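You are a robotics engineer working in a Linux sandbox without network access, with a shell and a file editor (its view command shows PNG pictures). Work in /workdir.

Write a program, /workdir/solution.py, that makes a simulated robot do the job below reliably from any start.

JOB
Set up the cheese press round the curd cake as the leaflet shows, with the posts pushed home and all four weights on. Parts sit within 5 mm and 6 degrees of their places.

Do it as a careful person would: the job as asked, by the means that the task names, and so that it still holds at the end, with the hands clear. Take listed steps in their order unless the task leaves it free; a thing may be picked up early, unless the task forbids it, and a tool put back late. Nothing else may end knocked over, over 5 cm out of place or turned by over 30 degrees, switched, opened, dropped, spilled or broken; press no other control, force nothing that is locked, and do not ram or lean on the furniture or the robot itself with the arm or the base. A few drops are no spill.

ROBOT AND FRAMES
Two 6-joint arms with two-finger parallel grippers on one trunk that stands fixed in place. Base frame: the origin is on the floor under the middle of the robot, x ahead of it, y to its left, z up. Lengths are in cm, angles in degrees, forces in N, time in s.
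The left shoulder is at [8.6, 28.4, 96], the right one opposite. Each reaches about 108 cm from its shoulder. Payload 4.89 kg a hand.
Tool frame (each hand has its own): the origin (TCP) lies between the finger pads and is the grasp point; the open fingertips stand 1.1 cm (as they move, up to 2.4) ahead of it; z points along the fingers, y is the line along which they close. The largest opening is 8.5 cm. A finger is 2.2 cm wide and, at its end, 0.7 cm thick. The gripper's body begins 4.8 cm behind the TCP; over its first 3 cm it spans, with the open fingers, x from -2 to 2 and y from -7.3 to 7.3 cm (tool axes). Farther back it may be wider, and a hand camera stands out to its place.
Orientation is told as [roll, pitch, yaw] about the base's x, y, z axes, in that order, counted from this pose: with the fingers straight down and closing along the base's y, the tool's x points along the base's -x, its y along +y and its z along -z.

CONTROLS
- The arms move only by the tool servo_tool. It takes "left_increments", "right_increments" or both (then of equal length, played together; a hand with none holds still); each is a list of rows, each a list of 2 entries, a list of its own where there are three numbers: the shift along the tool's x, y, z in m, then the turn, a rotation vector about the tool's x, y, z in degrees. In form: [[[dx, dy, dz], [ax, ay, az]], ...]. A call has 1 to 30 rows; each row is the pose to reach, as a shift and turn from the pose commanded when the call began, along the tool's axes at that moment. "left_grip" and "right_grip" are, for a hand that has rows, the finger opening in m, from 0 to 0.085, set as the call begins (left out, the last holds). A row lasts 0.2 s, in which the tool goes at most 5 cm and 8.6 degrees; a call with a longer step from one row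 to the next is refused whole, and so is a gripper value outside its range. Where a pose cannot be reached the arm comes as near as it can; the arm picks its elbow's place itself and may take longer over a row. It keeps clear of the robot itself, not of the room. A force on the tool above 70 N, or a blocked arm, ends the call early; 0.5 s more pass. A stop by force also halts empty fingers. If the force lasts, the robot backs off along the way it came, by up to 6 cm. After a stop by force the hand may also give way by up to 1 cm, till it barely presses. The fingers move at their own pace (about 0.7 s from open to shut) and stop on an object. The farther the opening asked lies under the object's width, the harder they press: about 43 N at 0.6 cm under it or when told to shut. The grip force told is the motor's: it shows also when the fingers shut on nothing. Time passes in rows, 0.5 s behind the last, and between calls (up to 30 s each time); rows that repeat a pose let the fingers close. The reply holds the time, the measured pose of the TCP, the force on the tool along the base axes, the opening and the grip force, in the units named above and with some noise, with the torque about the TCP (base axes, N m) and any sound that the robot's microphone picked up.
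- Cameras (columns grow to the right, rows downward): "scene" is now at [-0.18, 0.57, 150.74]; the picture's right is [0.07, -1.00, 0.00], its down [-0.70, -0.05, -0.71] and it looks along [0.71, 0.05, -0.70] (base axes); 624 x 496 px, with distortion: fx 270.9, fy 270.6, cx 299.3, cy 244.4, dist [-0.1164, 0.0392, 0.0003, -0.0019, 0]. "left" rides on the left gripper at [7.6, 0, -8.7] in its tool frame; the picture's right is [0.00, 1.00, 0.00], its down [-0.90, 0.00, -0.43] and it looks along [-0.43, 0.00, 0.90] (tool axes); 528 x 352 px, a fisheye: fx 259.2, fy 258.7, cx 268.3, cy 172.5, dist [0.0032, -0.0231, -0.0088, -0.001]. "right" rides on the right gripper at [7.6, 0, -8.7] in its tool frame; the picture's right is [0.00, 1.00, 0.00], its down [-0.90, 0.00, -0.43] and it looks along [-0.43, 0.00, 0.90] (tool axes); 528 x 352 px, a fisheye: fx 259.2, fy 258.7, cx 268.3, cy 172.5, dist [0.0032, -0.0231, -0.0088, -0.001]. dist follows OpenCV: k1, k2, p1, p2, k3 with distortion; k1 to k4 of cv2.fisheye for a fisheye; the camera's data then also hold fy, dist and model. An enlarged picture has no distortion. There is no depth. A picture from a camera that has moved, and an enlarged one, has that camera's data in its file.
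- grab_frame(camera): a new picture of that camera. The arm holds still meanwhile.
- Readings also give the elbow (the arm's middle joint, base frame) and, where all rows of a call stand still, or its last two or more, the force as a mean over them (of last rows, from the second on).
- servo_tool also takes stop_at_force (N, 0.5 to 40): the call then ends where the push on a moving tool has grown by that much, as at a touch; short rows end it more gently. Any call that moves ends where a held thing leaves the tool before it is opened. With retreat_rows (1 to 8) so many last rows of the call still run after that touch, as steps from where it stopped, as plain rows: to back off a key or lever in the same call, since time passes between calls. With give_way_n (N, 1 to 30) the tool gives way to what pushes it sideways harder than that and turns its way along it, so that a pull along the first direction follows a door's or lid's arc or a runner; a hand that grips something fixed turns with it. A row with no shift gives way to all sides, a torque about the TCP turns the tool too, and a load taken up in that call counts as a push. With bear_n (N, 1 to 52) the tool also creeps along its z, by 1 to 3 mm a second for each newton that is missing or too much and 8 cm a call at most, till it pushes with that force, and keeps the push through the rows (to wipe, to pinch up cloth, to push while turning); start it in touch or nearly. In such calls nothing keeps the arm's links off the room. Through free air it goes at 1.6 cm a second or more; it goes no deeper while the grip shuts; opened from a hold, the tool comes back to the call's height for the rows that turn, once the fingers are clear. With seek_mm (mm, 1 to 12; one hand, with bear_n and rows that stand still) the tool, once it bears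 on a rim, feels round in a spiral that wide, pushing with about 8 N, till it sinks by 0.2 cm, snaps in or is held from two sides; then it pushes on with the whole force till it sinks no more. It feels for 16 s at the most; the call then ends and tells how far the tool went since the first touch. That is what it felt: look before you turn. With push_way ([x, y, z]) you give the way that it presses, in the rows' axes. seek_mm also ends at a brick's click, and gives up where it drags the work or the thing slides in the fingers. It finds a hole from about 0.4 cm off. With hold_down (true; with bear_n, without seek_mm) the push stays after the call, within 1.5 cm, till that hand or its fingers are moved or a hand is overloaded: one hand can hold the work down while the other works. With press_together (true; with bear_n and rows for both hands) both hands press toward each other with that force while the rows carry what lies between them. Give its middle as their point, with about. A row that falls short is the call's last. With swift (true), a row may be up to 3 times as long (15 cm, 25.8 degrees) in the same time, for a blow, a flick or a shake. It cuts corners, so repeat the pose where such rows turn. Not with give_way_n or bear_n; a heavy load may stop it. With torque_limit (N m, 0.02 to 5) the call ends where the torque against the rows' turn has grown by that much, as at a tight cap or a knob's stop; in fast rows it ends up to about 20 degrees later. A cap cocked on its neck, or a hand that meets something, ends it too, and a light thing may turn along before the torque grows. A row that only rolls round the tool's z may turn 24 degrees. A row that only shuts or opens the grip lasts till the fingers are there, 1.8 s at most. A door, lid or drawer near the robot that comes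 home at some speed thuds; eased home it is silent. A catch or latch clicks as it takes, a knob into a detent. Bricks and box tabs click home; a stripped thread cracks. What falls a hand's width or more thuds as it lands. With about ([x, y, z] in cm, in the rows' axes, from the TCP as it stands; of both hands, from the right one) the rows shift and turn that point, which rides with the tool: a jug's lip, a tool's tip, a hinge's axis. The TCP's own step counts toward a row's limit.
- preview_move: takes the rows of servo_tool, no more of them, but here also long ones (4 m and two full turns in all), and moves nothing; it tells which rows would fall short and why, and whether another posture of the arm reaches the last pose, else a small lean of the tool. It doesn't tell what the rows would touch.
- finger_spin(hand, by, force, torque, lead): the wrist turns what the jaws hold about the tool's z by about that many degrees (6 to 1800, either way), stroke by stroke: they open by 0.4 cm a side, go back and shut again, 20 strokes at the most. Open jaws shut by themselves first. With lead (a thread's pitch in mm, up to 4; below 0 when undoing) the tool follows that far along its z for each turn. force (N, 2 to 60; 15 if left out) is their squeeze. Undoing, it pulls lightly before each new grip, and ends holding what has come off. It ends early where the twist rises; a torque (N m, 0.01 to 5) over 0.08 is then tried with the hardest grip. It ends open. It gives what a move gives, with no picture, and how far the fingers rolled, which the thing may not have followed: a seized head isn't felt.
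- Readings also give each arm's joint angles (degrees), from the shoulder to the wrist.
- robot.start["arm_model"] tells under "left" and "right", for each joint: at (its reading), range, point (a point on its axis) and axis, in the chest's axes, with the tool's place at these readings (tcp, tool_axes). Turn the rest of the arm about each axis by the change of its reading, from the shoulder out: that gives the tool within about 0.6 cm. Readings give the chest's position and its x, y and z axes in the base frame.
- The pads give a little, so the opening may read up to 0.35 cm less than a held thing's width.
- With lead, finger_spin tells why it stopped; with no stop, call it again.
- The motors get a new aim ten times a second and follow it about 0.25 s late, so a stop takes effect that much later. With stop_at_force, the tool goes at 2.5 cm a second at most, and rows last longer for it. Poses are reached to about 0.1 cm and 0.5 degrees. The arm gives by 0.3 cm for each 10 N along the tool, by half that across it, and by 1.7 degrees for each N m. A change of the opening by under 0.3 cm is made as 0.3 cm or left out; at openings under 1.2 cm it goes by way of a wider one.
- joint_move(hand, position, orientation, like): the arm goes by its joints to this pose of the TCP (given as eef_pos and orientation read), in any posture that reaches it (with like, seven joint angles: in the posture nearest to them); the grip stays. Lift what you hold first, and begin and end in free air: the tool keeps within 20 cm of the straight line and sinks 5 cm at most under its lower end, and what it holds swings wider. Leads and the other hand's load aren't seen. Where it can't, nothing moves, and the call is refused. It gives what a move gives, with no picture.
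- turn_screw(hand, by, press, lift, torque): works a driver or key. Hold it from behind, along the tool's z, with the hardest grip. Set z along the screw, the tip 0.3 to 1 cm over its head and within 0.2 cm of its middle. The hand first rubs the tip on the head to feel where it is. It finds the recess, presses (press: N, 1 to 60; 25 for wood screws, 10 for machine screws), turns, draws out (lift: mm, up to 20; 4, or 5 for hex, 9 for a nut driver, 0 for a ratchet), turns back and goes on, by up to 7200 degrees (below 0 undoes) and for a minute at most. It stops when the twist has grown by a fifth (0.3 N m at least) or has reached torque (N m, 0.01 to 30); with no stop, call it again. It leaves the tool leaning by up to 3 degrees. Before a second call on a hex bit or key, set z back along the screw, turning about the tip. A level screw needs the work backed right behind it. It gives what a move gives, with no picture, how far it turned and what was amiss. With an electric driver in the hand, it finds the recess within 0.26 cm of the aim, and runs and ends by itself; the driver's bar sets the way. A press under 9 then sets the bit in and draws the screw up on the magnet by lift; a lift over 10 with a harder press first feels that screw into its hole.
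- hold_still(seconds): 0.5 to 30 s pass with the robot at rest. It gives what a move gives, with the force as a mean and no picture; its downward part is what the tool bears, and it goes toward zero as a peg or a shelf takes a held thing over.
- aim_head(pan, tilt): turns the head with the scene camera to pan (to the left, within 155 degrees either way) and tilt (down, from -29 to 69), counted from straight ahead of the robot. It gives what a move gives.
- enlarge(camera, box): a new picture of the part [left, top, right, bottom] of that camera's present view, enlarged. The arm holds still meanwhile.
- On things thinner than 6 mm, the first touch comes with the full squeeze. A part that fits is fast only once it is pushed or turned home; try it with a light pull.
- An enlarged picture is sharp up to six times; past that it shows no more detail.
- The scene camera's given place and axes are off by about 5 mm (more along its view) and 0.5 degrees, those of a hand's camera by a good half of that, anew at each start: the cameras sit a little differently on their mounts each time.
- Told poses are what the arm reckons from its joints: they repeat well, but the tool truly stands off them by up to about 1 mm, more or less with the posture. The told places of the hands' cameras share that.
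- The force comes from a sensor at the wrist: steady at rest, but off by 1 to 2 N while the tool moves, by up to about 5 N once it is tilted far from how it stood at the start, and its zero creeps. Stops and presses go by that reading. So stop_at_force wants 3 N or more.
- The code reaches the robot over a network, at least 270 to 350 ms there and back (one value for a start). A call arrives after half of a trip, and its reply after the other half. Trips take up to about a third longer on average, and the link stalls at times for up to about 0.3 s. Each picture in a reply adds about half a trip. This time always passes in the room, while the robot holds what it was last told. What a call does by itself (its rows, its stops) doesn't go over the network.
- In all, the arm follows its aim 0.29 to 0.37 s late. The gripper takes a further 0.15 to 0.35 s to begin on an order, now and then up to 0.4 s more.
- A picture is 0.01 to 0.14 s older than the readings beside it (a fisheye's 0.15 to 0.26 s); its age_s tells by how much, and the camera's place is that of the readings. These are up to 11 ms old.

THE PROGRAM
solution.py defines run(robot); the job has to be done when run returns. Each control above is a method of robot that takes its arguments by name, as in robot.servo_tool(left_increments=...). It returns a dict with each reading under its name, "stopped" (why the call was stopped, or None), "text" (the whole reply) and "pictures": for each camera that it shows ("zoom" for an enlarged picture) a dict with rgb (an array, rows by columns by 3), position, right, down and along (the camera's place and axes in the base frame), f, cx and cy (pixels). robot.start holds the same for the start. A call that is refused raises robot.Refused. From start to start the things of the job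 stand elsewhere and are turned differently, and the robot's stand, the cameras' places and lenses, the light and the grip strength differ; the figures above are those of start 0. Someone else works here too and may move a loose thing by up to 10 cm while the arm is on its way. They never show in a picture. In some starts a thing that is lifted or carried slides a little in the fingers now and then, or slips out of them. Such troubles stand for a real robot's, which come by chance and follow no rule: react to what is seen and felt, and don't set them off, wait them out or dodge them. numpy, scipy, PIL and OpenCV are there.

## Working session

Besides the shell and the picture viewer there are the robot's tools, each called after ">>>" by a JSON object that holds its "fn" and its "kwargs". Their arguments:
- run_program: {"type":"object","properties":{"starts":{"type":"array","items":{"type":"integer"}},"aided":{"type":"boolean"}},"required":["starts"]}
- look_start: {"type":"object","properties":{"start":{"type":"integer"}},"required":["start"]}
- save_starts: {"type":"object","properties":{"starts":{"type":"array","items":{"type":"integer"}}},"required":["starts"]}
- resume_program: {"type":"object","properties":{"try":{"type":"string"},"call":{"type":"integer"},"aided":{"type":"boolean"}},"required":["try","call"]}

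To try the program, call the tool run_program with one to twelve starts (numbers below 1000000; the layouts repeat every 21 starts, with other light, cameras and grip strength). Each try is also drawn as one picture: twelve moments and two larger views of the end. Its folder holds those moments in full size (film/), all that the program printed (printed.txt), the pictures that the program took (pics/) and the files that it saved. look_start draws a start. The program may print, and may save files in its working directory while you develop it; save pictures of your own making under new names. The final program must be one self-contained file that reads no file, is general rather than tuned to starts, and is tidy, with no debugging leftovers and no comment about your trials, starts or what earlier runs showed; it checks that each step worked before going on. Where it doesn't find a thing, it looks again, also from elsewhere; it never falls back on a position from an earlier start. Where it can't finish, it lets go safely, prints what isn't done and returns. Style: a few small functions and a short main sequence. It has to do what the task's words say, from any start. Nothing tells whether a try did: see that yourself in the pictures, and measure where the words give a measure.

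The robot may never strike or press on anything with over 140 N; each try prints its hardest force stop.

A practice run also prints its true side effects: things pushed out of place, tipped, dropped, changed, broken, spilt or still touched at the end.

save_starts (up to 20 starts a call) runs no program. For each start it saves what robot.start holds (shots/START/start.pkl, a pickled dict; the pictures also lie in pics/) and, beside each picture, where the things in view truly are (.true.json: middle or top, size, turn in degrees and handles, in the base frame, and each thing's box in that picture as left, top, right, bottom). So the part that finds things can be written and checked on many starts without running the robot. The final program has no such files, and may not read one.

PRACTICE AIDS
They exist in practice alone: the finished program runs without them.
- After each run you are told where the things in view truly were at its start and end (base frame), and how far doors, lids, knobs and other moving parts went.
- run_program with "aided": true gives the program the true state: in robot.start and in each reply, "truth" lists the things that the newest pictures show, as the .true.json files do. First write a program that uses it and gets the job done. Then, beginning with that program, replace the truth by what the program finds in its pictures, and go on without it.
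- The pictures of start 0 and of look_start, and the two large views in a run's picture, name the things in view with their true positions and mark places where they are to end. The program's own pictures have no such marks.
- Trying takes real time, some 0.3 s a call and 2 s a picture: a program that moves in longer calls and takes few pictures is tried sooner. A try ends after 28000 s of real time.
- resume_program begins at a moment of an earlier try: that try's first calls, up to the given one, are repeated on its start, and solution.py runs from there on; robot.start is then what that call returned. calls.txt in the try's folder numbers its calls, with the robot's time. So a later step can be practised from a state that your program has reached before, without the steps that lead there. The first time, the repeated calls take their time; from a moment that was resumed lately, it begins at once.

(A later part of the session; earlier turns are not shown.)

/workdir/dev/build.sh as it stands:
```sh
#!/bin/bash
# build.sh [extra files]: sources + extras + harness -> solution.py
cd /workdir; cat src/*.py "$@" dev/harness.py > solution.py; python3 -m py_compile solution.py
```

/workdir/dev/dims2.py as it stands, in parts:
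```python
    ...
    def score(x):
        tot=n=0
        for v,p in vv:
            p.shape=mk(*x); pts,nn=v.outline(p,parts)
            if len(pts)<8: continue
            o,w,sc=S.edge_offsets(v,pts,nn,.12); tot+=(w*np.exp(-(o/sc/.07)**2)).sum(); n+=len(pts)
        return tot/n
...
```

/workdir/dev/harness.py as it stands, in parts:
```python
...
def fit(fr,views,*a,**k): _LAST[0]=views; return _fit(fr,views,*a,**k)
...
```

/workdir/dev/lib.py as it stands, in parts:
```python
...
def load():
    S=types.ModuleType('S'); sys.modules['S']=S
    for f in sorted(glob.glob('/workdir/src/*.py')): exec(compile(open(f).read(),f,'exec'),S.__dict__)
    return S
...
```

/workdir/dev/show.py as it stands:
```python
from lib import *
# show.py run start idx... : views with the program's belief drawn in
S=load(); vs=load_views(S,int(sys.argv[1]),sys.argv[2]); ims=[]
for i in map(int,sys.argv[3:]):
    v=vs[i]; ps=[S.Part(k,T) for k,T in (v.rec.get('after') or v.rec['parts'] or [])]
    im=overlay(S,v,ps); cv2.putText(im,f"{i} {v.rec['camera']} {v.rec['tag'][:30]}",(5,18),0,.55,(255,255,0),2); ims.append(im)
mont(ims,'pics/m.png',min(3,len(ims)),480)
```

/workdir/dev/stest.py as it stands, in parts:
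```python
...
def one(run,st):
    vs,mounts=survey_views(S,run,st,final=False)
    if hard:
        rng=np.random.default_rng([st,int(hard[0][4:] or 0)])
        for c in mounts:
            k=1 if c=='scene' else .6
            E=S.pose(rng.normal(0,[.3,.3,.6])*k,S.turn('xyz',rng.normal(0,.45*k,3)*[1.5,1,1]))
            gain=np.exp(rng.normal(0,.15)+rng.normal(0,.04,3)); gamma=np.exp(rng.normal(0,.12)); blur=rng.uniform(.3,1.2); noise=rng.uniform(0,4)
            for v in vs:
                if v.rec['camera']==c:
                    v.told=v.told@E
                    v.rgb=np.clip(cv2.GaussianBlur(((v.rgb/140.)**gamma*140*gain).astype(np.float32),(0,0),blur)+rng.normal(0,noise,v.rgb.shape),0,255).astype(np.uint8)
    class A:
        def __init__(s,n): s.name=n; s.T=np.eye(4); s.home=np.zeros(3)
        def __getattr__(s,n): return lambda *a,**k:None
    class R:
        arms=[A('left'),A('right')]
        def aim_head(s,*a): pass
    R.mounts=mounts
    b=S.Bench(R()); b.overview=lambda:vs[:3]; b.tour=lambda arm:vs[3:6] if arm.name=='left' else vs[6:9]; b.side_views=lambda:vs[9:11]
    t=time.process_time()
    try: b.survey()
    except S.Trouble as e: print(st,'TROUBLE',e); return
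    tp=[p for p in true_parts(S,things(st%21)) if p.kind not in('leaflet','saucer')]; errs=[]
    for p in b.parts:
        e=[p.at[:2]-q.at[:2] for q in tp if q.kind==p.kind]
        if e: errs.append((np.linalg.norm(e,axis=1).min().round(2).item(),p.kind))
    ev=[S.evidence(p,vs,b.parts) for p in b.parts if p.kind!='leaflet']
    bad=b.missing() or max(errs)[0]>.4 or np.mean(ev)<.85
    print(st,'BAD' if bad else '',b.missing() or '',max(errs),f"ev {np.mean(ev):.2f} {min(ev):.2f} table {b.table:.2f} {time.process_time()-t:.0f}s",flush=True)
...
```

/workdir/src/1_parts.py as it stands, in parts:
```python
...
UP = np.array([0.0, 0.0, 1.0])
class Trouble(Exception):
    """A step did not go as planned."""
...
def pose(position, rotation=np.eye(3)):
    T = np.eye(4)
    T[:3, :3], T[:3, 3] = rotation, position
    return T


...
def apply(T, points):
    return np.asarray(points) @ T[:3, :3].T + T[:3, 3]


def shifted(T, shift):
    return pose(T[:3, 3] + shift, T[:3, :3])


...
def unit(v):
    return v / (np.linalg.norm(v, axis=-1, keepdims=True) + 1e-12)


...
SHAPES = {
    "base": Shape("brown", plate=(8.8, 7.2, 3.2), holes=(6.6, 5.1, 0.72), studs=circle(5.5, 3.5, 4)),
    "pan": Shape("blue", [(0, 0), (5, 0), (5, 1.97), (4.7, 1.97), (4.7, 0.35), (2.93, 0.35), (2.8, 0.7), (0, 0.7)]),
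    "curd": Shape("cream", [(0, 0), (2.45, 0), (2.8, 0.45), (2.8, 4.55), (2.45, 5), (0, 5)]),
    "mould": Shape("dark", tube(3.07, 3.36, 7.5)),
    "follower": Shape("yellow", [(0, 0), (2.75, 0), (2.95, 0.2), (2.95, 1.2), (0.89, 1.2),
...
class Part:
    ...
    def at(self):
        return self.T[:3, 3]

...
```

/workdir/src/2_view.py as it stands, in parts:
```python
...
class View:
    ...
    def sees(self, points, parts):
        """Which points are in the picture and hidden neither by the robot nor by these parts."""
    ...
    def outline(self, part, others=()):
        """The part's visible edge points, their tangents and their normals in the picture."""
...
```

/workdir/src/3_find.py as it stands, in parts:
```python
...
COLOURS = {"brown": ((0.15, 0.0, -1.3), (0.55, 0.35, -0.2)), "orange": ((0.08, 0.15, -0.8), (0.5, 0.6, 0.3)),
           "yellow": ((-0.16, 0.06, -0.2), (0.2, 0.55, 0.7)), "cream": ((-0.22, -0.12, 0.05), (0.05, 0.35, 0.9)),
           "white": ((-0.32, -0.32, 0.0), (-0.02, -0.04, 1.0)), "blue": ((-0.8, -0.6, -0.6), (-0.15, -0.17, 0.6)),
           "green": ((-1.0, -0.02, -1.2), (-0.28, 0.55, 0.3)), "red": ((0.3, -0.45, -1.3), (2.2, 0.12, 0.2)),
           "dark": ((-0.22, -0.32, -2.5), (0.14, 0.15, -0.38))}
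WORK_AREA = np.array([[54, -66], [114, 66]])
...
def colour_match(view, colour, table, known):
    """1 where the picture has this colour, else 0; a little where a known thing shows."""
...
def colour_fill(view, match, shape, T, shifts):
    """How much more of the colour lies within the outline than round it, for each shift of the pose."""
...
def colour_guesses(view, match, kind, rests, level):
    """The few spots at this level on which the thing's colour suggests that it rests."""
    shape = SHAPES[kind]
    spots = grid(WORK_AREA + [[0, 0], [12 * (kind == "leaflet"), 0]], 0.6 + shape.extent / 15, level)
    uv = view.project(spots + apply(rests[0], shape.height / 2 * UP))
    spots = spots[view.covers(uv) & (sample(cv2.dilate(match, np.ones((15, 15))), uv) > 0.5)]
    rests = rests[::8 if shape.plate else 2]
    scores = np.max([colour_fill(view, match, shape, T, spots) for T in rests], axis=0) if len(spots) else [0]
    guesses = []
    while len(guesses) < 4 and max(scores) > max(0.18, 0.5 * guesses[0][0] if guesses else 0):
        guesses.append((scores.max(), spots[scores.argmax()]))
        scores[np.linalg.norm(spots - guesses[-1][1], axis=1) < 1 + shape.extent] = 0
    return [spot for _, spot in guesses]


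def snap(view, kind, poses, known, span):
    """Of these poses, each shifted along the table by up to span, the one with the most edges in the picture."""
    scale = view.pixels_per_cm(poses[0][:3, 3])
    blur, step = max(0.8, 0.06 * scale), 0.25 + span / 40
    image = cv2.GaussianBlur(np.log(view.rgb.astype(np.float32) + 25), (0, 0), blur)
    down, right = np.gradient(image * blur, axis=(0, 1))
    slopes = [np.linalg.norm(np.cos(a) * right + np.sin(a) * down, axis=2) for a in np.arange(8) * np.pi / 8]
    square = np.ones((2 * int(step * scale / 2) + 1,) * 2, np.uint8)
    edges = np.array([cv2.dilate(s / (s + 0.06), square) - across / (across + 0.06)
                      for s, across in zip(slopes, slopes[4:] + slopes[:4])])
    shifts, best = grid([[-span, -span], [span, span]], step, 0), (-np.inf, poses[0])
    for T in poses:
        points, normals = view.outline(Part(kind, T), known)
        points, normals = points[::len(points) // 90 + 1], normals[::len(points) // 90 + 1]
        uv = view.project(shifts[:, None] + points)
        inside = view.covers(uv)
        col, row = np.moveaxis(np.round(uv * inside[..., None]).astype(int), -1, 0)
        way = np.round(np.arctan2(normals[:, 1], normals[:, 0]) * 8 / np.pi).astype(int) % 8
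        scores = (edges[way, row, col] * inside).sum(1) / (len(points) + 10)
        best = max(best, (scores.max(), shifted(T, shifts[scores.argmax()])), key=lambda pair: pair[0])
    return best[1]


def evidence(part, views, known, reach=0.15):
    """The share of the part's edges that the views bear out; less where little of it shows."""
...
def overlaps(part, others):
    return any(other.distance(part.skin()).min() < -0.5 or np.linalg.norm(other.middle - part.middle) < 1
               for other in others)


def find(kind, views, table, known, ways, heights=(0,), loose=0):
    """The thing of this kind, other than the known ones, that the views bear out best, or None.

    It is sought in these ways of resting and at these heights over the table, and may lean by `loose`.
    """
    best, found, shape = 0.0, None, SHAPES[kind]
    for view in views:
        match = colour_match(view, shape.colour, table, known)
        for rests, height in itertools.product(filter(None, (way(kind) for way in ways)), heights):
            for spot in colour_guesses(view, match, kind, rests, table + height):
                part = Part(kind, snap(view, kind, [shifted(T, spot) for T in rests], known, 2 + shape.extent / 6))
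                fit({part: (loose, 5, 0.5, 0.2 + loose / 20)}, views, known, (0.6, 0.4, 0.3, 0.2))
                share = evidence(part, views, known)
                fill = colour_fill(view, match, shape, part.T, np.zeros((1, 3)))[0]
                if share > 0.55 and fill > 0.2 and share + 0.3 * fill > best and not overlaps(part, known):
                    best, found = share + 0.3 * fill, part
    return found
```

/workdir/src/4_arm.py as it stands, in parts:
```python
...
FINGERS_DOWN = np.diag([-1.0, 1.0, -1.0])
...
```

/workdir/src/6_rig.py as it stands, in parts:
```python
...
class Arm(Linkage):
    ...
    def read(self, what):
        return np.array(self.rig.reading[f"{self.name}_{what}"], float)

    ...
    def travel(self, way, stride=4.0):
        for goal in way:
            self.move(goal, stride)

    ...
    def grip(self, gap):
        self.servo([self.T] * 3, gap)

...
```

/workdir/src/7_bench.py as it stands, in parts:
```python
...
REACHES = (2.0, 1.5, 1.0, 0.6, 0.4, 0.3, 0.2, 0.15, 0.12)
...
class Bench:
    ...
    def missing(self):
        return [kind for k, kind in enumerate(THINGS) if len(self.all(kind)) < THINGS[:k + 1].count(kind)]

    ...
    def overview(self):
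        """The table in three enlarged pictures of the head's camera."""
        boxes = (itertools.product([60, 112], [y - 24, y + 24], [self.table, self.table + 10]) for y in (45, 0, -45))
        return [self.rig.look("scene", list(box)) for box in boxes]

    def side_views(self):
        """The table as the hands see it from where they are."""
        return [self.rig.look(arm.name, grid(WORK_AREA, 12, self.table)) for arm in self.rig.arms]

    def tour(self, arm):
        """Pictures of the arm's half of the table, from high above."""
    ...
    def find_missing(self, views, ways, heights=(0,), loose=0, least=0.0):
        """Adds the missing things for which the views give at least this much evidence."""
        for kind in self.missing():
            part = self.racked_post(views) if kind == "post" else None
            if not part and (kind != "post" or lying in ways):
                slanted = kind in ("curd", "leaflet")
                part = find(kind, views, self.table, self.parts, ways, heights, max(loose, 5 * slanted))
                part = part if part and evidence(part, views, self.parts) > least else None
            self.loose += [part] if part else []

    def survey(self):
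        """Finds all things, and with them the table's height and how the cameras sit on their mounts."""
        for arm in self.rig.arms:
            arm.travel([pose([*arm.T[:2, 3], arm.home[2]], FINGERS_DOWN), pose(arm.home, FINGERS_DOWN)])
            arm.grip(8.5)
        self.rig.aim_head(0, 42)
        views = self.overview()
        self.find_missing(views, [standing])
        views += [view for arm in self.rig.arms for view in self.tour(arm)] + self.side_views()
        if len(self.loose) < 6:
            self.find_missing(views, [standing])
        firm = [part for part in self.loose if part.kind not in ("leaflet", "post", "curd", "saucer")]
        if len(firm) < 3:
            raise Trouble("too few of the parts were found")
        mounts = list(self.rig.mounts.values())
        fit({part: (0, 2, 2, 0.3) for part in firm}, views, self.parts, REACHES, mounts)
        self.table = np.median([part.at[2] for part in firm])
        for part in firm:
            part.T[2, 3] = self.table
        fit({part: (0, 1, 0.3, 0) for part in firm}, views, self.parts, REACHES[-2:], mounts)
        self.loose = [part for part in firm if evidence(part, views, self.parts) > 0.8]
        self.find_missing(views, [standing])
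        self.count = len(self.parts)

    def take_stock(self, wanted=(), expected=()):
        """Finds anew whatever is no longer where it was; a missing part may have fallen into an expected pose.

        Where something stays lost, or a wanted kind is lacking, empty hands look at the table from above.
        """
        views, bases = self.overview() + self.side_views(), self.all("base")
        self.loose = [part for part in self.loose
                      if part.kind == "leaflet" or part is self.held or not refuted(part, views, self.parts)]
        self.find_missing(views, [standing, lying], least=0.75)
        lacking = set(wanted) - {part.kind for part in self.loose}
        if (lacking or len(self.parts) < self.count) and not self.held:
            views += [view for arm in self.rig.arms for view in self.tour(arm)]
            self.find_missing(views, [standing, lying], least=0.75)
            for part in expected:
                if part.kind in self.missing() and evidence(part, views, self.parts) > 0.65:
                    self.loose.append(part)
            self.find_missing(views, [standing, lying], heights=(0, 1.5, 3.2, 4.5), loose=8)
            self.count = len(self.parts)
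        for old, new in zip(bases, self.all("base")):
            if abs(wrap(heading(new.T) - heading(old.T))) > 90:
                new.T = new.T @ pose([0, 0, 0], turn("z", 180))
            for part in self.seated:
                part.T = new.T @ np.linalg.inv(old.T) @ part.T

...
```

```bash
cd /workdir && python3 - <<'E'
p='src/3_find.py'; s=open(p).read()
s=s.replace('"yellow": ((-0.16, 0.06, -0.2), (0.2, 0.55, 0.7)), "cream": ((-0.22, -0.12, 0.05), (0.05, 0.35, 0.9))','"yellow": ((-0.16, 0.04, -0.1), (0.2, 0.55, 0.7)), "cream": ((-0.22, -0.2, 0.18), (0.03, 0.35, 0.9))')
s=s.replace('"dark": ((-0.22, -0.32, -2.5), (0.14, 0.15, -0.38))','"dark": ((-0.22, -0.32, -2.5), (0.14, 0.15, -0.3))')
s=s.replace('while len(guesses) < 4 and max(scores) > max(0.18, 0.5 * guesses[0][0] if guesses else 0):','while len(guesses) < (4 if shape.plate else 10) and max(scores) > max(0.18, 0.4 * guesses[0][0] if guesses else 0):')
s=s.replace('''    """Of these poses, each shifted along the table by up to span, the one with the most edges in the picture."""''','''    """Of these poses, each shifted along the table by up to span, the one that meets most edges, with its score."""''')
s=s.replace('''    return best[1]


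def evidence''','''    return best


def evidence''')
a=s.index('def find(')
s=s[:a]+'''def colour_share(part, views, table, known):
    """How well the part's colour fills its outline, in the view that shows this best."""
    fills = [colour_fill(view, colour_match(view, part.shape.colour, table, known), part.shape, part.T, np.zeros((1, 3)))
             for view in views if view.sees(part.middle[None], known)[0]]
    return np.max(fills, initial=0)


def find(kind, views, table, known, ways, heights=(0,), loose=0):
    """The thing of this kind, other than the known ones, that the views bear out best, or None.

    It is sought in these ways of resting and at these heights over the table, and may lean by `loose`.
    """
    best, found, shape = 0.55, None, SHAPES[kind]
    for view, rests, height in itertools.product(views, filter(None, (way(kind) for way in ways)), heights):
        match = colour_match(view, shape.colour, table, known)
        guesses = [snap(view, kind, [shifted(T, spot) for T in rests], known, 2 + shape.extent / 6)
                   for spot in colour_guesses(view, match, kind, rests, table + height)]
        for _, T in sorted(guesses, key=lambda guess: -guess[0])[:3]:
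            part = Part(kind, T)
            fit({part: (loose, 5, 0.5, 0.2 + loose / 20)}, views, known, (0.6, 0.4, 0.3, 0.2))
            share = evidence(part, views, known)
            fill = colour_fill(view, match, shape, part.T, np.zeros((1, 3)))[0]
            if share > best and fill > 0.2 and not overlaps(part, known):
                best, found = share, part
            if best > 0.88:
                return found
    return found
'''
open(p,'w').write(s)

p='src/7_bench.py'; s=open(p).read()
a=s.index('    def survey'); b=s.index('    def take_stock')
s=s[:a]+'''    def align(self, parts, views):
        """Roughly turns the head's camera on its mount, so that these parts, as it saw them, suit the hands' views."""
        head, hands = views[0], [view for view in views if view.mount is not views[0].mount]
        shifts = [snap(view, part.kind, [part.T], parts, 5)[1][:3, 3] - part.at
                  for view, part in itertools.product(hands, parts) if len(view.outline(part, parts)[0]) > 50]
        middle, shift = np.mean([part.at for part in parts], axis=0), np.median(shifts or [0 * UP], axis=0)
        head.mount[:3] += np.cross(*unit(apply(np.linalg.inv(head.T), [middle, middle + shift])))
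        for part in self.loose:
            part.T = shifted(part.T, shift)

    def calibrate(self, views):
        """Finds the table's height and how the cameras sit on their mounts. Returns whether all views agree."""
        firm = [part for part in self.loose if part.kind not in ("leaflet", "post", "curd", "saucer")]
        if len(firm) < 3:
            return False
        self.align(firm, views)
        mounts = list(self.rig.mounts.values())
        fit({part: (0, 2, 2, 0.3) for part in firm}, views, self.parts, REACHES, mounts)
        self.table = np.median([part.at[2] for part in firm])
        for part in firm:
            part.T[2, 3] = self.table
        fit({part: (0, 1, 0.3, 0) for part in firm}, views, self.parts, REACHES[-2:], mounts)
        self.loose = [part for part in firm if evidence(part, views, self.parts) > 0.85]
        return len(self.loose) > 0.6 * len(firm)

    def survey(self):
        """Looks at the table with all cameras and finds the things on it."""
        for arm in self.rig.arms:
            arm.travel([pose([*arm.T[:2, 3], arm.home[2]], FINGERS_DOWN), pose(arm.home, FINGERS_DOWN)])
            arm.grip(8.5)
        for pan, tilt in ((0, 42), (2, 39), (-2, 45)):
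            self.rig.aim_head(pan, tilt)
            views = self.overview()
            self.find_missing(views, [standing])
            views += [view for arm in self.rig.arms for view in self.tour(arm)] + self.side_views()
            if len(self.loose) < 6:
                self.find_missing(views, [standing])
            if self.calibrate(views):
                self.find_missing(views, [standing], least=0.65)
                self.count = len(self.parts)
                return
        raise Trouble("the cameras do not agree on where the parts are")

'''+s[b:]
s=s.replace('''                if part.kind in self.missing() and evidence(part, views, self.parts) > 0.65:
                    self.loose.append(part)''','''                if (part.kind in self.missing() and evidence(part, views, self.parts) > 0.7
                        and colour_share(part, views, self.table, self.loose) > 0.3):
                    self.loose.append(part)''')
open(p,'w').write(s)
E
sed -i 's/e=\[p.at\[:2\]-q.at\[:2\] for q/e=[p.middle[:2]-q.middle[:2] for q/' dev/stest.py
export OMP_NUM_THREADS=1 OPENBLAS_NUM_THREADS=1; (python3 dev/stest.py 12 2 3 5 6 14 15 19 7 0 10 > /tmp/a.txt 2>&1 &  python3 dev/stest.py 18 13 1 11 17 4 8 9 16 23 40 > /tmp/b.txt 2>&1; wait); cat /tmp/a.txt /tmp/b.txt
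```

```text
Still running in the background as job /tmp/bash_jobs.1000/edf45fce21a8 (pid 6516).
```

```bash
sleep 60; cat /tmp/a.txt /tmp/b.txt
```

```text
2   (0.16, 'post') ev 0.94 0.88 table 73.77 75s
3   (0.15, 'mould') ev 0.93 0.84 table 73.83 85s
5   (0.22, 'post') ev 0.95 0.90 table 73.87 73s
6   (0.25, 'small weight') ev 0.95 0.92 table 73.92 73s
14   (0.17, 'rack') ev 0.95 0.91 table 73.88 70s
15   (0.09, 'board') ev 0.94 0.90 table 73.95 68s
19   (0.13, 'post') ev 0.94 0.89 table 73.98 74s
7   (0.28, 'small weight') ev 0.95 0.90 table 73.75 80s
1   (0.14, 'mould') ev 0.95 0.91 table 73.87 81s
11   (0.19, 'small weight') ev 0.96 0.92 table 73.97 73s
17   (0.13, 'follower') ev 0.94 0.90 table 73.97 73s
4   (0.17, 'post') ev 0.95 0.90 table 74.01 86s
8   (0.16, 'small weight') ev 0.95 0.91 table 73.94 71s
9 BAD ['leaflet'] (0.11, 'post') ev 0.95 0.89 table 74.04 65s
13   (0.18, 'small weight') ev 0.95 0.93 table 73.88 72s
16   (0.17, 'post') ev 0.95 0.92 table 73.93 62s
```

```bash
cd /workdir; tail -n 3 /tmp/a.txt; tail -n 3 /tmp/b.txt; grep -h -o "'leaflet', [^)]*)" runs/028_*/log.txt runs/034_*/log.txt | tr '\n' ' '; python3 dev/show.py 28 9 1 4 5 7 8 10
```

```text
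0   (0.13, 'large weight') ev 0.95 0.91 table 73.90 76s
10   (0.12, 'post') ev 0.95 0.87 table 74.03 82s
12   (0.16, 'large weight') ev 0.95 0.91 table 74.00 84s
18   (0.13, 'block') ev 0.93 0.88 table 73.86 66s
23   (0.16, 'small weight') ev 0.95 0.91 table 74.03 68s
40   (0.21, 'small weight') ev 0.92 0.86 table 74.05 62s
'leaflet', [115.0, 1.1, 86.5], 60, 0.84) 'leaflet', [114.3, 0.8, 86.8], 59, 0.79) 'leaflet', [116.0, -4.2, 87.0], 60, 0.82) 'leaflet', [113.5, -3.8, 87.3], 59, 0.84) 'leaflet', [115.9, 2.7, 86.7], 60, 0.88) 'leaflet', [113.5, 1.7, 87.5], 58, 0.78) 'leaflet', [116.4, -1.5, 86.8], 59, 0.88) 'leaflet', [114.4, -0.8, 87.4], 58, 0.79) 'leaflet', [112.7, 3.8, 86.7], 59, 0.86) 'leaflet', [112.6, 4.8, 86.6], 59, 0.75) 'leaflet', [114.7, -9.8, 86.8], 60, 0.86) 'leaflet', [114.4, -10.1, 86.9], 60, 0.63) 'leaflet', [110.1, 0.7, 86.6], 59, 0.89) 'leaflet', [108.0, -0.6, 87.5], 59, 0.78) 'leaflet', [118.2, -5.9, 87.1], 62, 0.72) 'leaflet', [116.0, -3.9, 87.2], 59, 0.82) 'leaflet', [118.0, -9.1, 86.9], 60, 0.8) 'leaflet', [116.9, -7.4, 87.3], 58, 0.84) 'leaflet', [119.9, -4.4, 87.3], 57, 0.86) 'leaflet', [116.4, -4.4, 87.6], 59, 0.75) 'leaflet', [114.8, 3.0, 86.7], 59, 0.88) 'leaflet', [114.8, 2.0, 87.4], 58, 0.8) 'leaflet', [118.5, 1.5, 87.1], 59, 0.82) 'leaflet', [115.5, 2.0, 87.3], 58, 0.77) 
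```

View /workdir/pics/m.png

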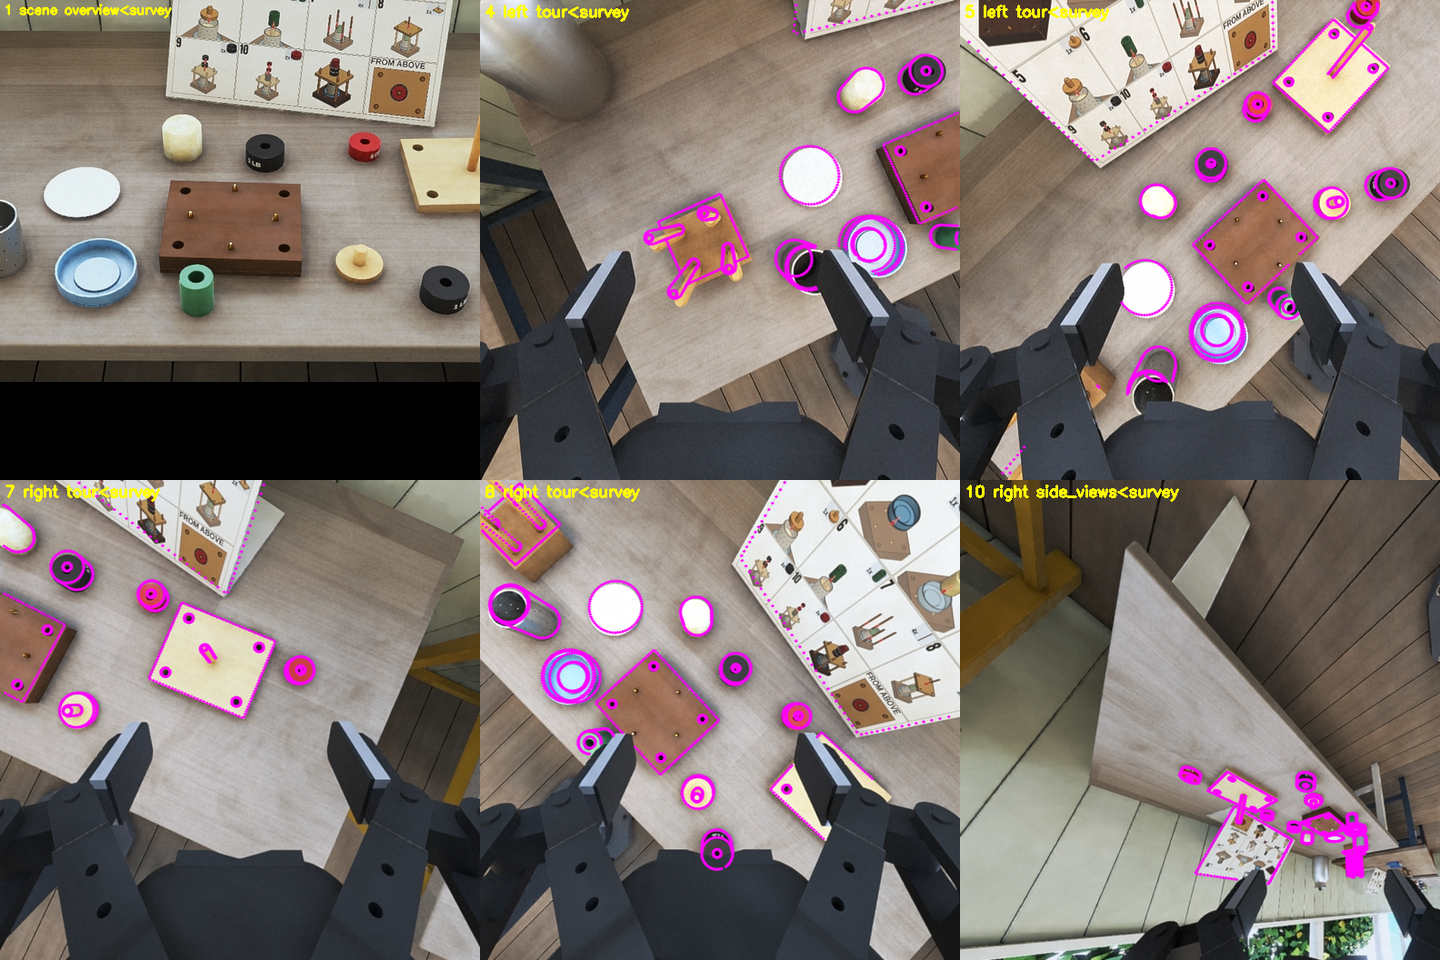

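```bash
cd /workdir && export OMP_NUM_THREADS=1 OPENBLAS_NUM_THREADS=1; python3 -m cProfile -o /tmp/p.prof dev/stest.py 13; python3 -c "
import pstats; pstats.Stats('/tmp/p.prof').sort_stats('cumtime').print_stats(30)" | grep -E "src/|Gauss|remap" | awk '{print $1,$2,$4,$6,$7,$8,$9}' | sed 's#/workdir/src/##'
```

```text
13   (0.18, 'small weight') ev 0.95 0.93 table 73.88 77s
1 0.000 75.743 7_bench.py:126(survey)   
2 0.001 48.991 7_bench.py:91(find_missing)   
17 0.375 46.946 3_find.py:116(find)   
195 9.670 39.286 3_find.py:69(snap)   
4988 0.301 32.488 2_view.py:67(outline)   
59 0.806 27.579 2_view.py:117(fit)   
1 0.004 26.752 7_bench.py:111(calibrate)   
2783 0.164 26.676 2_view.py:102(edge_equations)   
5031 6.000 25.271 2_view.py:49(sees)   
66130 0.347 15.676 1_parts.py:193(distance)   
66130 4.265 12.485 1_parts.py:80(distance)   
2688 2.488 10.429 2_view.py:84(edge_offsets)   
1 0.194 9.952 7_bench.py:101(align)   
130 0.006 8.204 3_find.py:92(evidence)   
942 0.020 8.195 2_view.py:151(support)   
33700 1.245 5.395 2_view.py:21(project)   
4988 0.868 5.244 1_parts.py:104(edges)   
2926 3.848 3.848 {GaussianBlur}   
181741 3.088 3.167 1_parts.py:28(apply)   
6673 0.463 1.548 2_view.py:39(covers)   
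```

```bash
cd /workdir && python3 - <<'E'
p='src/7_bench.py'; s=open(p).read()
s=s.replace('''                part = part if part and evidence(part, views, self.parts) > least else None
''','''                part = part if part and (kind == "leaflet" or evidence(part, views, self.parts) > least) else None
''')
s=s.replace("self.find_missing(views, [standing], least=0.65)","self.find_missing(views, [standing], least=0.7)")
open(p,'w').write(s)
E
export OMP_NUM_THREADS=1 OPENBLAS_NUM_THREADS=1; (python3 dev/stest.py hard1 12 2 3 5 6 14 15 19 7 0 10 > /tmp/a.txt 2>&1 &  python3 dev/stest.py hard1 18 13 1 11 17 4 8 9 16 23 40 > /tmp/b.txt 2>&1; wait); cat /tmp/a.txt /tmp/b.txt
```

```text
Still running in the background as job /tmp/bash_jobs.1000/687520184fba (pid 6673).
```

```bash
cat /tmp/a.txt /tmp/b.txt
```

```text
2   (0.18, 'post') ev 0.94 0.87 table 73.76 88s
3   (0.14, 'mould') ev 0.91 0.78 table 73.83 124s
5   (0.26, 'mould') ev 0.91 0.82 table 73.89 141s
6   (0.25, 'small weight') ev 0.95 0.92 table 73.92 70s
14   (0.17, 'rack') ev 0.95 0.91 table 73.88 69s
15   (0.1, 'rack') ev 0.92 0.86 table 73.95 88s
19   (0.15, 'small weight') ev 0.93 0.86 table 73.95 70s
7   (0.28, 'small weight') ev 0.94 0.88 table 73.75 82s
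0   (0.14, 'large weight') ev 0.95 0.89 table 73.91 72s
10   (0.13, 'post') ev 0.94 0.79 table 74.02 76s
12   (0.14, 'large weight') ev 0.92 0.87 table 73.95 85s
1   (0.15, 'mould') ev 0.92 0.86 table 73.82 94s
11   (0.2, 'small weight') ev 0.93 0.87 table 73.92 75s
17   (0.16, 'follower') ev 0.91 0.83 table 73.92 133s
4   (0.19, 'post') ev 0.93 0.83 table 74.02 81s
8   (0.15, 'small weight') ev 0.94 0.90 table 73.94 68s
9   (0.13, 'post') ev 0.92 0.80 table 73.99 89s
13   (0.19, 'small weight') ev 0.93 0.87 table 73.89 74s
16   (0.18, 'post') ev 0.93 0.87 table 73.93 64s
18   (0.13, 'large weight') ev 0.92 0.85 table 73.82 63s
23   (0.13, 'rack') ev 0.91 0.86 table 73.98 86s
40   (0.2, 'small weight') ev 0.92 0.85 table 74.04 71s
```

```bash
cd /workdir && sed -i 's/if evidence(part, views, self.parts) > 0.85\]/if evidence(part, views, self.parts) > 0.82]/; s/return len(self.loose) > 0.6 \* len(firm)/return len(self.loose) > len(firm) \/ 2/' src/7_bench.py && grep -n "0.82\|len(firm)" src/7_bench.py && dev/build.sh && cp -r src bak/src_035
```

```text
114:        if len(firm) < 3:
123:        self.loose = [part for part in firm if evidence(part, views, self.parts) > 0.82]
124:        return len(self.loose) > len(firm) / 2
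```

>>> {"fn": "run_program", "kwargs": {"starts": [12,18,24,26,27,28]}}

```text
start 12: the program ran to its end; ended at 1318 s after 597 calls; force stops 0; side effects: none; picture: runs/035_start12/film.png
truly, at the start (base frame, cm): press base middle [81.6, -0.5, 76.0], turned -90.0 degrees; whey pan middle [65.6, 19.3, 75.0], turned -2.0 degrees; curd cake middle [64.9, 30.0, 76.5], turned 99.0 degrees; cheese mould middle [74.4, 30.5, 77.7], turned 172.0 degrees; follower middle [66.2, 4.7, 75.8], turned 129.0 degrees; pusher block middle [68.7, -13.2, 76.5], turned 105.0 degrees; top board middle [83.2, -25.2, 80.1], turned -90.0 degrees; large weight middle [66.1, -28.2, 75.4], turned -133.0 degrees; large weight middle [100.7, -41.5, 75.4], turned -69.0 degrees; small weight middle [66.1, -42.7, 75.0], turned 87.0 degrees; small weight middle [74.5, -43.0, 75.0], turned 72.0 degrees; press post middle [85.9, 33.7, 84.4], turned -84.0 degrees; press post middle [91.9, 34.3, 84.4], turned -84.0 degrees; press post middle [86.6, 27.7, 84.4], turned -84.0 degrees; press post middle [92.5, 28.3, 84.4], turned -84.0 degrees
truly, at the end (base frame, cm): press base middle [81.6, -0.5, 76.0], turned -90.0 degrees; whey pan middle [81.6, -0.6, 78.2], turned -16.0 degrees; curd cake middle [81.6, -0.6, 80.4], turned 80.0 degrees; cheese mould middle [81.5, -0.6, 81.3], turned 148.0 degrees; follower middle [81.5, -0.5, 84.7], turned 123.0 degrees; pusher block middle [81.5, -0.5, 86.6], turned 125.0 degrees; top board middle [81.6, -0.5, 95.2], turned -90.0 degrees; large weight middle [81.6, -0.6, 92.0], turned -110.0 degrees; large weight middle [81.6, -0.5, 94.8], turned -39.0 degrees; small weight middle [81.6, -0.5, 97.2], turned 117.0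 degrees; small weight middle [81.6, -0.5, 99.3], turned 101.0 degrees; press post middle [86.7, 6.0, 84.6], turned -103.0 degrees; press post middle [76.5, 6.1, 84.6], turned -102.0 degrees; press post middle [86.6, -7.2, 84.6], turned -109.0 degrees; press post middle [76.4, -7.1, 84.6], turned -108.0 degrees
The cheese press is set up.

start 18: the program ran to its end; ended at 1446 s after 605 calls; force stops 0; side effects: none; picture: runs/035_start18/film.png
truly, at the start (base frame, cm): press base middle [93.5, -1.2, 76.0], turned -77.0 degrees; whey pan middle [67.6, 22.1, 75.0], turned 98.0 degrees; curd cake middle [75.0, 9.4, 76.5], turned -52.0 degrees; cheese mould middle [79.0, -2.2, 77.7], turned -179.0 degrees; follower middle [69.6, -4.5, 75.8], turned 122.0 degrees; pusher block middle [65.7, -35.4, 76.5], turned 57.0 degrees; top board middle [81.9, -45.8, 80.1], turned -82.0 degrees; large weight middle [87.0, -18.1, 75.4], turned -45.0 degrees; large weight middle [74.8, -25.9, 75.4], turned -114.0 degrees; small weight middle [72.0, -16.5, 75.0], turned -73.0 degrees; small weight middle [64.0, -27.5, 75.0], turned -23.0 degrees; press post middle [88.0, 38.4, 84.4], turned -113.0 degrees; press post middle [93.5, 36.0, 84.4], turned -113.0 degrees; press post middle [85.6, 32.9, 84.4], turned -113.0 degrees; press post middle [91.1, 30.5, 84.4], turned -113.0 degrees
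truly, at the end (base frame, cm): press base middle [93.5, -1.2, 76.0], turned -77.0 degrees; whey pan middle [93.5, -1.2, 78.2], turned 73.0 degrees; curd cake middle [93.5, -1.2, 80.4], turned -56.0 degrees; cheese mould middle [93.5, -1.2, 81.3], turned -177.0 degrees; follower middle [93.6, -1.1, 84.7], turned 129.0 degrees; pusher block middle [93.5, -1.1, 86.6], turned 82.0 degrees; top board middle [93.5, -1.2, 95.2], turned -77.0 degrees; large weight middle [93.5, -1.2, 94.8], turned -37.0 degrees; large weight middle [93.5, -1.2, 92.0], turned -101.0 degrees; small weight middle [93.4, -1.1, 99.3], turned -65.0 degrees; small weight middle [93.5, -1.2, 97.2], turned 3.0 degrees; press post middle [96.9, 6.4, 84.6], turned -136.0 degrees; press post middle [87.0, 4.1, 84.6], turned -135.0 degrees; press post middle [100.0, -6.4, 84.6], turned -143.0 degrees; press post middle [90.0, -8.8, 84.6], turned -142.0 degrees
The cheese press is set up.

start 24: the program ran to its end; ended at 1436 s after 625 calls; force stops 0; side effects: none; picture: runs/035_start24/film.png
truly, at the start (base frame, cm): press base middle [86.7, 8.6, 76.0], turned -156.0 degrees; whey pan middle [65.8, 27.8, 75.0], turned 161.0 degrees; curd cake middle [78.3, 32.1, 76.5], turned 176.0 degrees; cheese mould middle [103.9, 54.3, 77.7], turned -108.0 degrees; follower middle [67.5, 2.8, 75.8], turned 83.0 degrees; pusher block middle [75.4, -8.8, 76.5], turned -142.0 degrees; top board middle [91.8, -17.7, 80.1], turned -108.0 degrees; large weight middle [75.7, -30.4, 75.4], turned -15.0 degrees; large weight middle [84.3, -33.9, 75.4], turned 75.0 degrees; small weight middle [77.2, -16.1, 75.0], turned 5.0 degrees; small weight middle [69.5, -42.1, 75.0], turned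 145.0 degrees; press post middle [75.2, 49.3, 84.4], turned -102.0 degrees; press post middle [81.1, 48.1, 84.4], turned -102.0 degrees; press post middle [74.0, 43.4, 84.4], turned -102.0 degrees; press post middle [79.9, 42.2, 84.4], turned -102.0 degrees
truly, at the end (base frame, cm): press base middle [86.7, 8.6, 76.0], turned -156.0 degrees; whey pan middle [86.7, 8.7, 78.2], turned 142.0 degrees; cheese mould middle [86.6, 8.7, 81.3], turned -132.0 degrees; follower middle [86.6, 8.7, 84.7], turned 95.0 degrees; pusher block middle [86.5, 8.7, 86.6], turned -128.0 degrees; top board middle [86.6, 8.5, 95.2], turned -156.0 degrees; large weight middle [86.5, 8.6, 92.0], turned 15.0 degrees; large weight middle [86.7, 8.5, 94.8], turned 104.0 degrees; small weight middle [86.6, 8.6, 97.2], turned 23.0 degrees; small weight middle [86.7, 8.5, 99.3], turned 161.0 degrees; press post middle [90.6, 16.0, 84.6], turned -132.0 degrees; press post middle [78.6, 10.6, 84.6], turned -130.0 degrees; press post middle [94.8, 6.7, 84.6], turned -127.0 degrees; press post middle [82.7, 1.3, 84.6], turned -132.0 degrees
Trouble with the small weight: the right arm did not get to its goal: stopped in row 6 (right hand): the held thing left the tool; the commanded pose is now the measured one.
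The cheese press is set up.

start 26: the program ran to its end; ended at 1447 s after 639 calls; force stops 0; side effects: none; picture: runs/035_start26/film.png
truly, at the start (base frame, cm): press base middle [86.1, -6.7, 76.0], turned -88.0 degrees; whey pan middle [75.0, 13.1, 75.0], turned -85.0 degrees; curd cake middle [103.5, 11.6, 76.5], turned 19.0 degrees; cheese mould middle [71.3, 26.9, 77.7], turned -95.0 degrees; follower middle [71.1, -5.8, 75.8], turned -127.0 degrees; pusher block middle [100.0, -12.8, 76.5], turned -139.0 degrees; top board middle [93.8, -26.0, 80.1], turned 177.0 degrees; large weight middle [77.3, -29.8, 75.4], turned -24.0 degrees; large weight middle [91.3, -47.8, 75.4], turned -3.0 degrees; small weight middle [73.2, -15.2, 75.0], turned 139.0 degrees; small weight middle [82.6, -40.4, 75.0], turned 111.0 degrees; press post middle [84.4, 41.8, 84.4], turned -113.0 degrees; press post middle [90.0, 39.5, 84.4], turned -113.0 degrees; press post middle [82.1, 36.3, 84.4], turned -113.0 degrees; press post middle [87.6, 33.9, 84.4], turned -113.0 degrees
truly, at the end (base frame, cm): press base middle [86.1, -6.7, 76.0], turned -88.0 degrees; whey pan middle [86.1, -6.8, 78.2], turned -103.0 degrees; curd cake middle [86.0, -6.8, 80.4], turned 10.0 degrees; cheese mould middle [86.1, -6.8, 81.3], turned -117.0 degrees; follower middle [86.1, -6.8, 84.7], turned -118.0 degrees; pusher block middle [86.0, -6.8, 86.6], turned -137.0 degrees; top board middle [86.2, -6.8, 95.2], turned -88.0 degrees; large weight middle [86.2, -6.9, 92.0], turned -9.0 degrees; large weight middle [86.1, -6.9, 94.8], turned 29.0 degrees; small weight middle [86.2, -6.8, 97.2], turned 144.0 degrees; small weight middle [86.1, -6.8, 99.3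], turned 134.0 degrees; press post middle [90.9, 0.1, 84.6], turned -142.0 degrees; press post middle [80.7, -0.4, 84.6], turned -142.0 degrees; press post middle [91.5, -13.1, 84.6], turned -147.0 degrees; press post middle [81.3, -13.6, 84.6], turned -142.0 degrees
The cheese press is set up.

start 27: the program ran to its end; ended at 1339 s after 597 calls; force stops 0; side effects: none; picture: runs/035_start27/film.png
truly, at the start (base frame, cm): press base middle [86.4, -7.8, 76.0], turned 95.0 degrees; whey pan middle [68.2, 0.4, 75.0], turned -25.0 degrees; curd cake middle [104.2, 7.5, 76.9], turned 108.0 degrees; cheese mould middle [75.8, 12.9, 77.7], turned -159.0 degrees; follower middle [68.1, 32.0, 75.8], turned -26.0 degrees; pusher block middle [66.3, -21.5, 76.5], turned -37.0 degrees; top board middle [82.0, -33.8, 80.1], turned -170.0 degrees; large weight middle [66.0, -31.5, 75.4], turned -166.0 degrees; large weight middle [68.3, -54.2, 75.4], turned 80.0 degrees; small weight middle [76.7, -57.5, 75.0], turned -167.0 degrees; small weight middle [85.7, -56.1, 75.0], turned 165.0 degrees; press post middle [85.6, 33.8, 84.4], turned -126.0 degrees; press post middle [90.4, 30.3, 84.4], turned -126.0 degrees; press post middle [82.0, 29.0, 84.4], turned -126.0 degrees; press post middle [86.9, 25.4, 84.4], turned -126.0 degrees; leaflet middle [107.7, -22.2, 87.3], turned -90.0 degrees
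truly, at the end (base frame, cm): press base middle [86.4, -7.8, 76.0], turned 95.0 degrees; whey pan middle [86.4, -7.7, 78.2], turned -28.0 degrees; curd cake middle [86.4, -7.8, 80.4], turned 113.0 degrees; cheese mould middle [86.3, -7.7, 81.3], turned -171.0 degrees; follower middle [86.4, -7.7, 84.7], turned -57.0 degrees; pusher block middle [86.3, -7.8, 86.6], turned -32.0 degrees; top board middle [86.4, -7.7, 95.2], turned -85.0 degrees; large weight middle [86.4, -7.7, 92.0], turned -155.0 degrees; large weight middle [86.4, -7.7, 94.8], turned 115.0 degrees; small weight middle [86.3, -7.6, 97.2], turned -131.0 degrees; small weight middle [86.4, -7.7, 99.3], turned -160.0 degrees; press post middle [90.9, -0.7, 84.6], turned -150.0 degrees; press post middle [80.7, -1.6, 84.6], turned -151.0 degrees; press post middle [92.1, -13.9, 84.6], turned -157.0 degrees; press post middle [81.9, -14.8, 84.6], turned -150.0 degrees
The cheese press is set up.

start 28: the program ran to its end; ended at 1345 s after 605 calls; force stops 0; side effects: none; picture: runs/035_start28/film.png
truly, at the start (base frame, cm): press base middle [79.6, -8.5, 76.0], turned -99.0 degrees; whey pan middle [97.4, -3.3, 75.0], turned -12.0 degrees; curd cake middle [98.2, 31.4, 76.5], turned -64.0 degrees; cheese mould middle [70.4, 23.6, 77.7], turned -39.0 degrees; follower middle [64.6, 1.2, 75.8], turned -57.0 degrees; pusher block middle [75.1, 11.0, 76.5], turned -116.0 degrees; top board middle [89.4, -31.3, 80.1], turned 30.0 degrees; large weight middle [82.4, -46.3, 75.4], turned 0.0 degrees; large weight middle [71.8, -30.3, 75.4], turned 8.0 degrees; small weight middle [75.4, -62.5, 75.0], turned 114.0 degrees; small weight middle [80.5, -55.2, 75.0],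 turned -99.0 degrees; press post middle [80.0, 29.6, 84.4], turned -84.0 degrees; press post middle [86.0, 30.3, 84.4], turned -84.0 degrees; press post middle [80.7, 23.7, 84.4], turned -84.0 degrees; press post middle [86.7, 24.4, 84.4], turned -84.0 degrees
truly, at the end (base frame, cm): press base middle [79.6, -8.5, 76.0], turned -99.0 degrees; whey pan middle [79.6, -8.5, 78.2], turned -15.0 degrees; curd cake middle [79.7, -8.4, 80.4], turned -91.0 degrees; cheese mould middle [79.7, -8.5, 81.3], turned -66.0 degrees; follower middle [79.7, -8.5, 84.7], turned -60.0 degrees; pusher block middle [79.7, -8.5, 86.6], turned -131.0 degrees; top board middle [79.6, -8.5, 95.2], turned 82.0 degrees; large weight middle [79.6, -8.4, 94.8], turned 27.0 degrees; large weight middle [79.6, -8.5, 92.0], turned 24.0 degrees; small weight middle [79.6, -8.5, 97.2], turned 154.0 degrees; small weight middle [79.6, -8.6, 99.3], turned -65.0 degrees; press post middle [85.7, -2.8, 84.6], turned -105.0 degrees; press post middle [75.6, -1.2, 84.6], turned -105.0 degrees; press post middle [83.7, -15.8, 84.6], turned -111.0 degrees; press post middle [73.6, -14.3, 84.6], turned -111.0 degrees
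The cheese press is set up.
```

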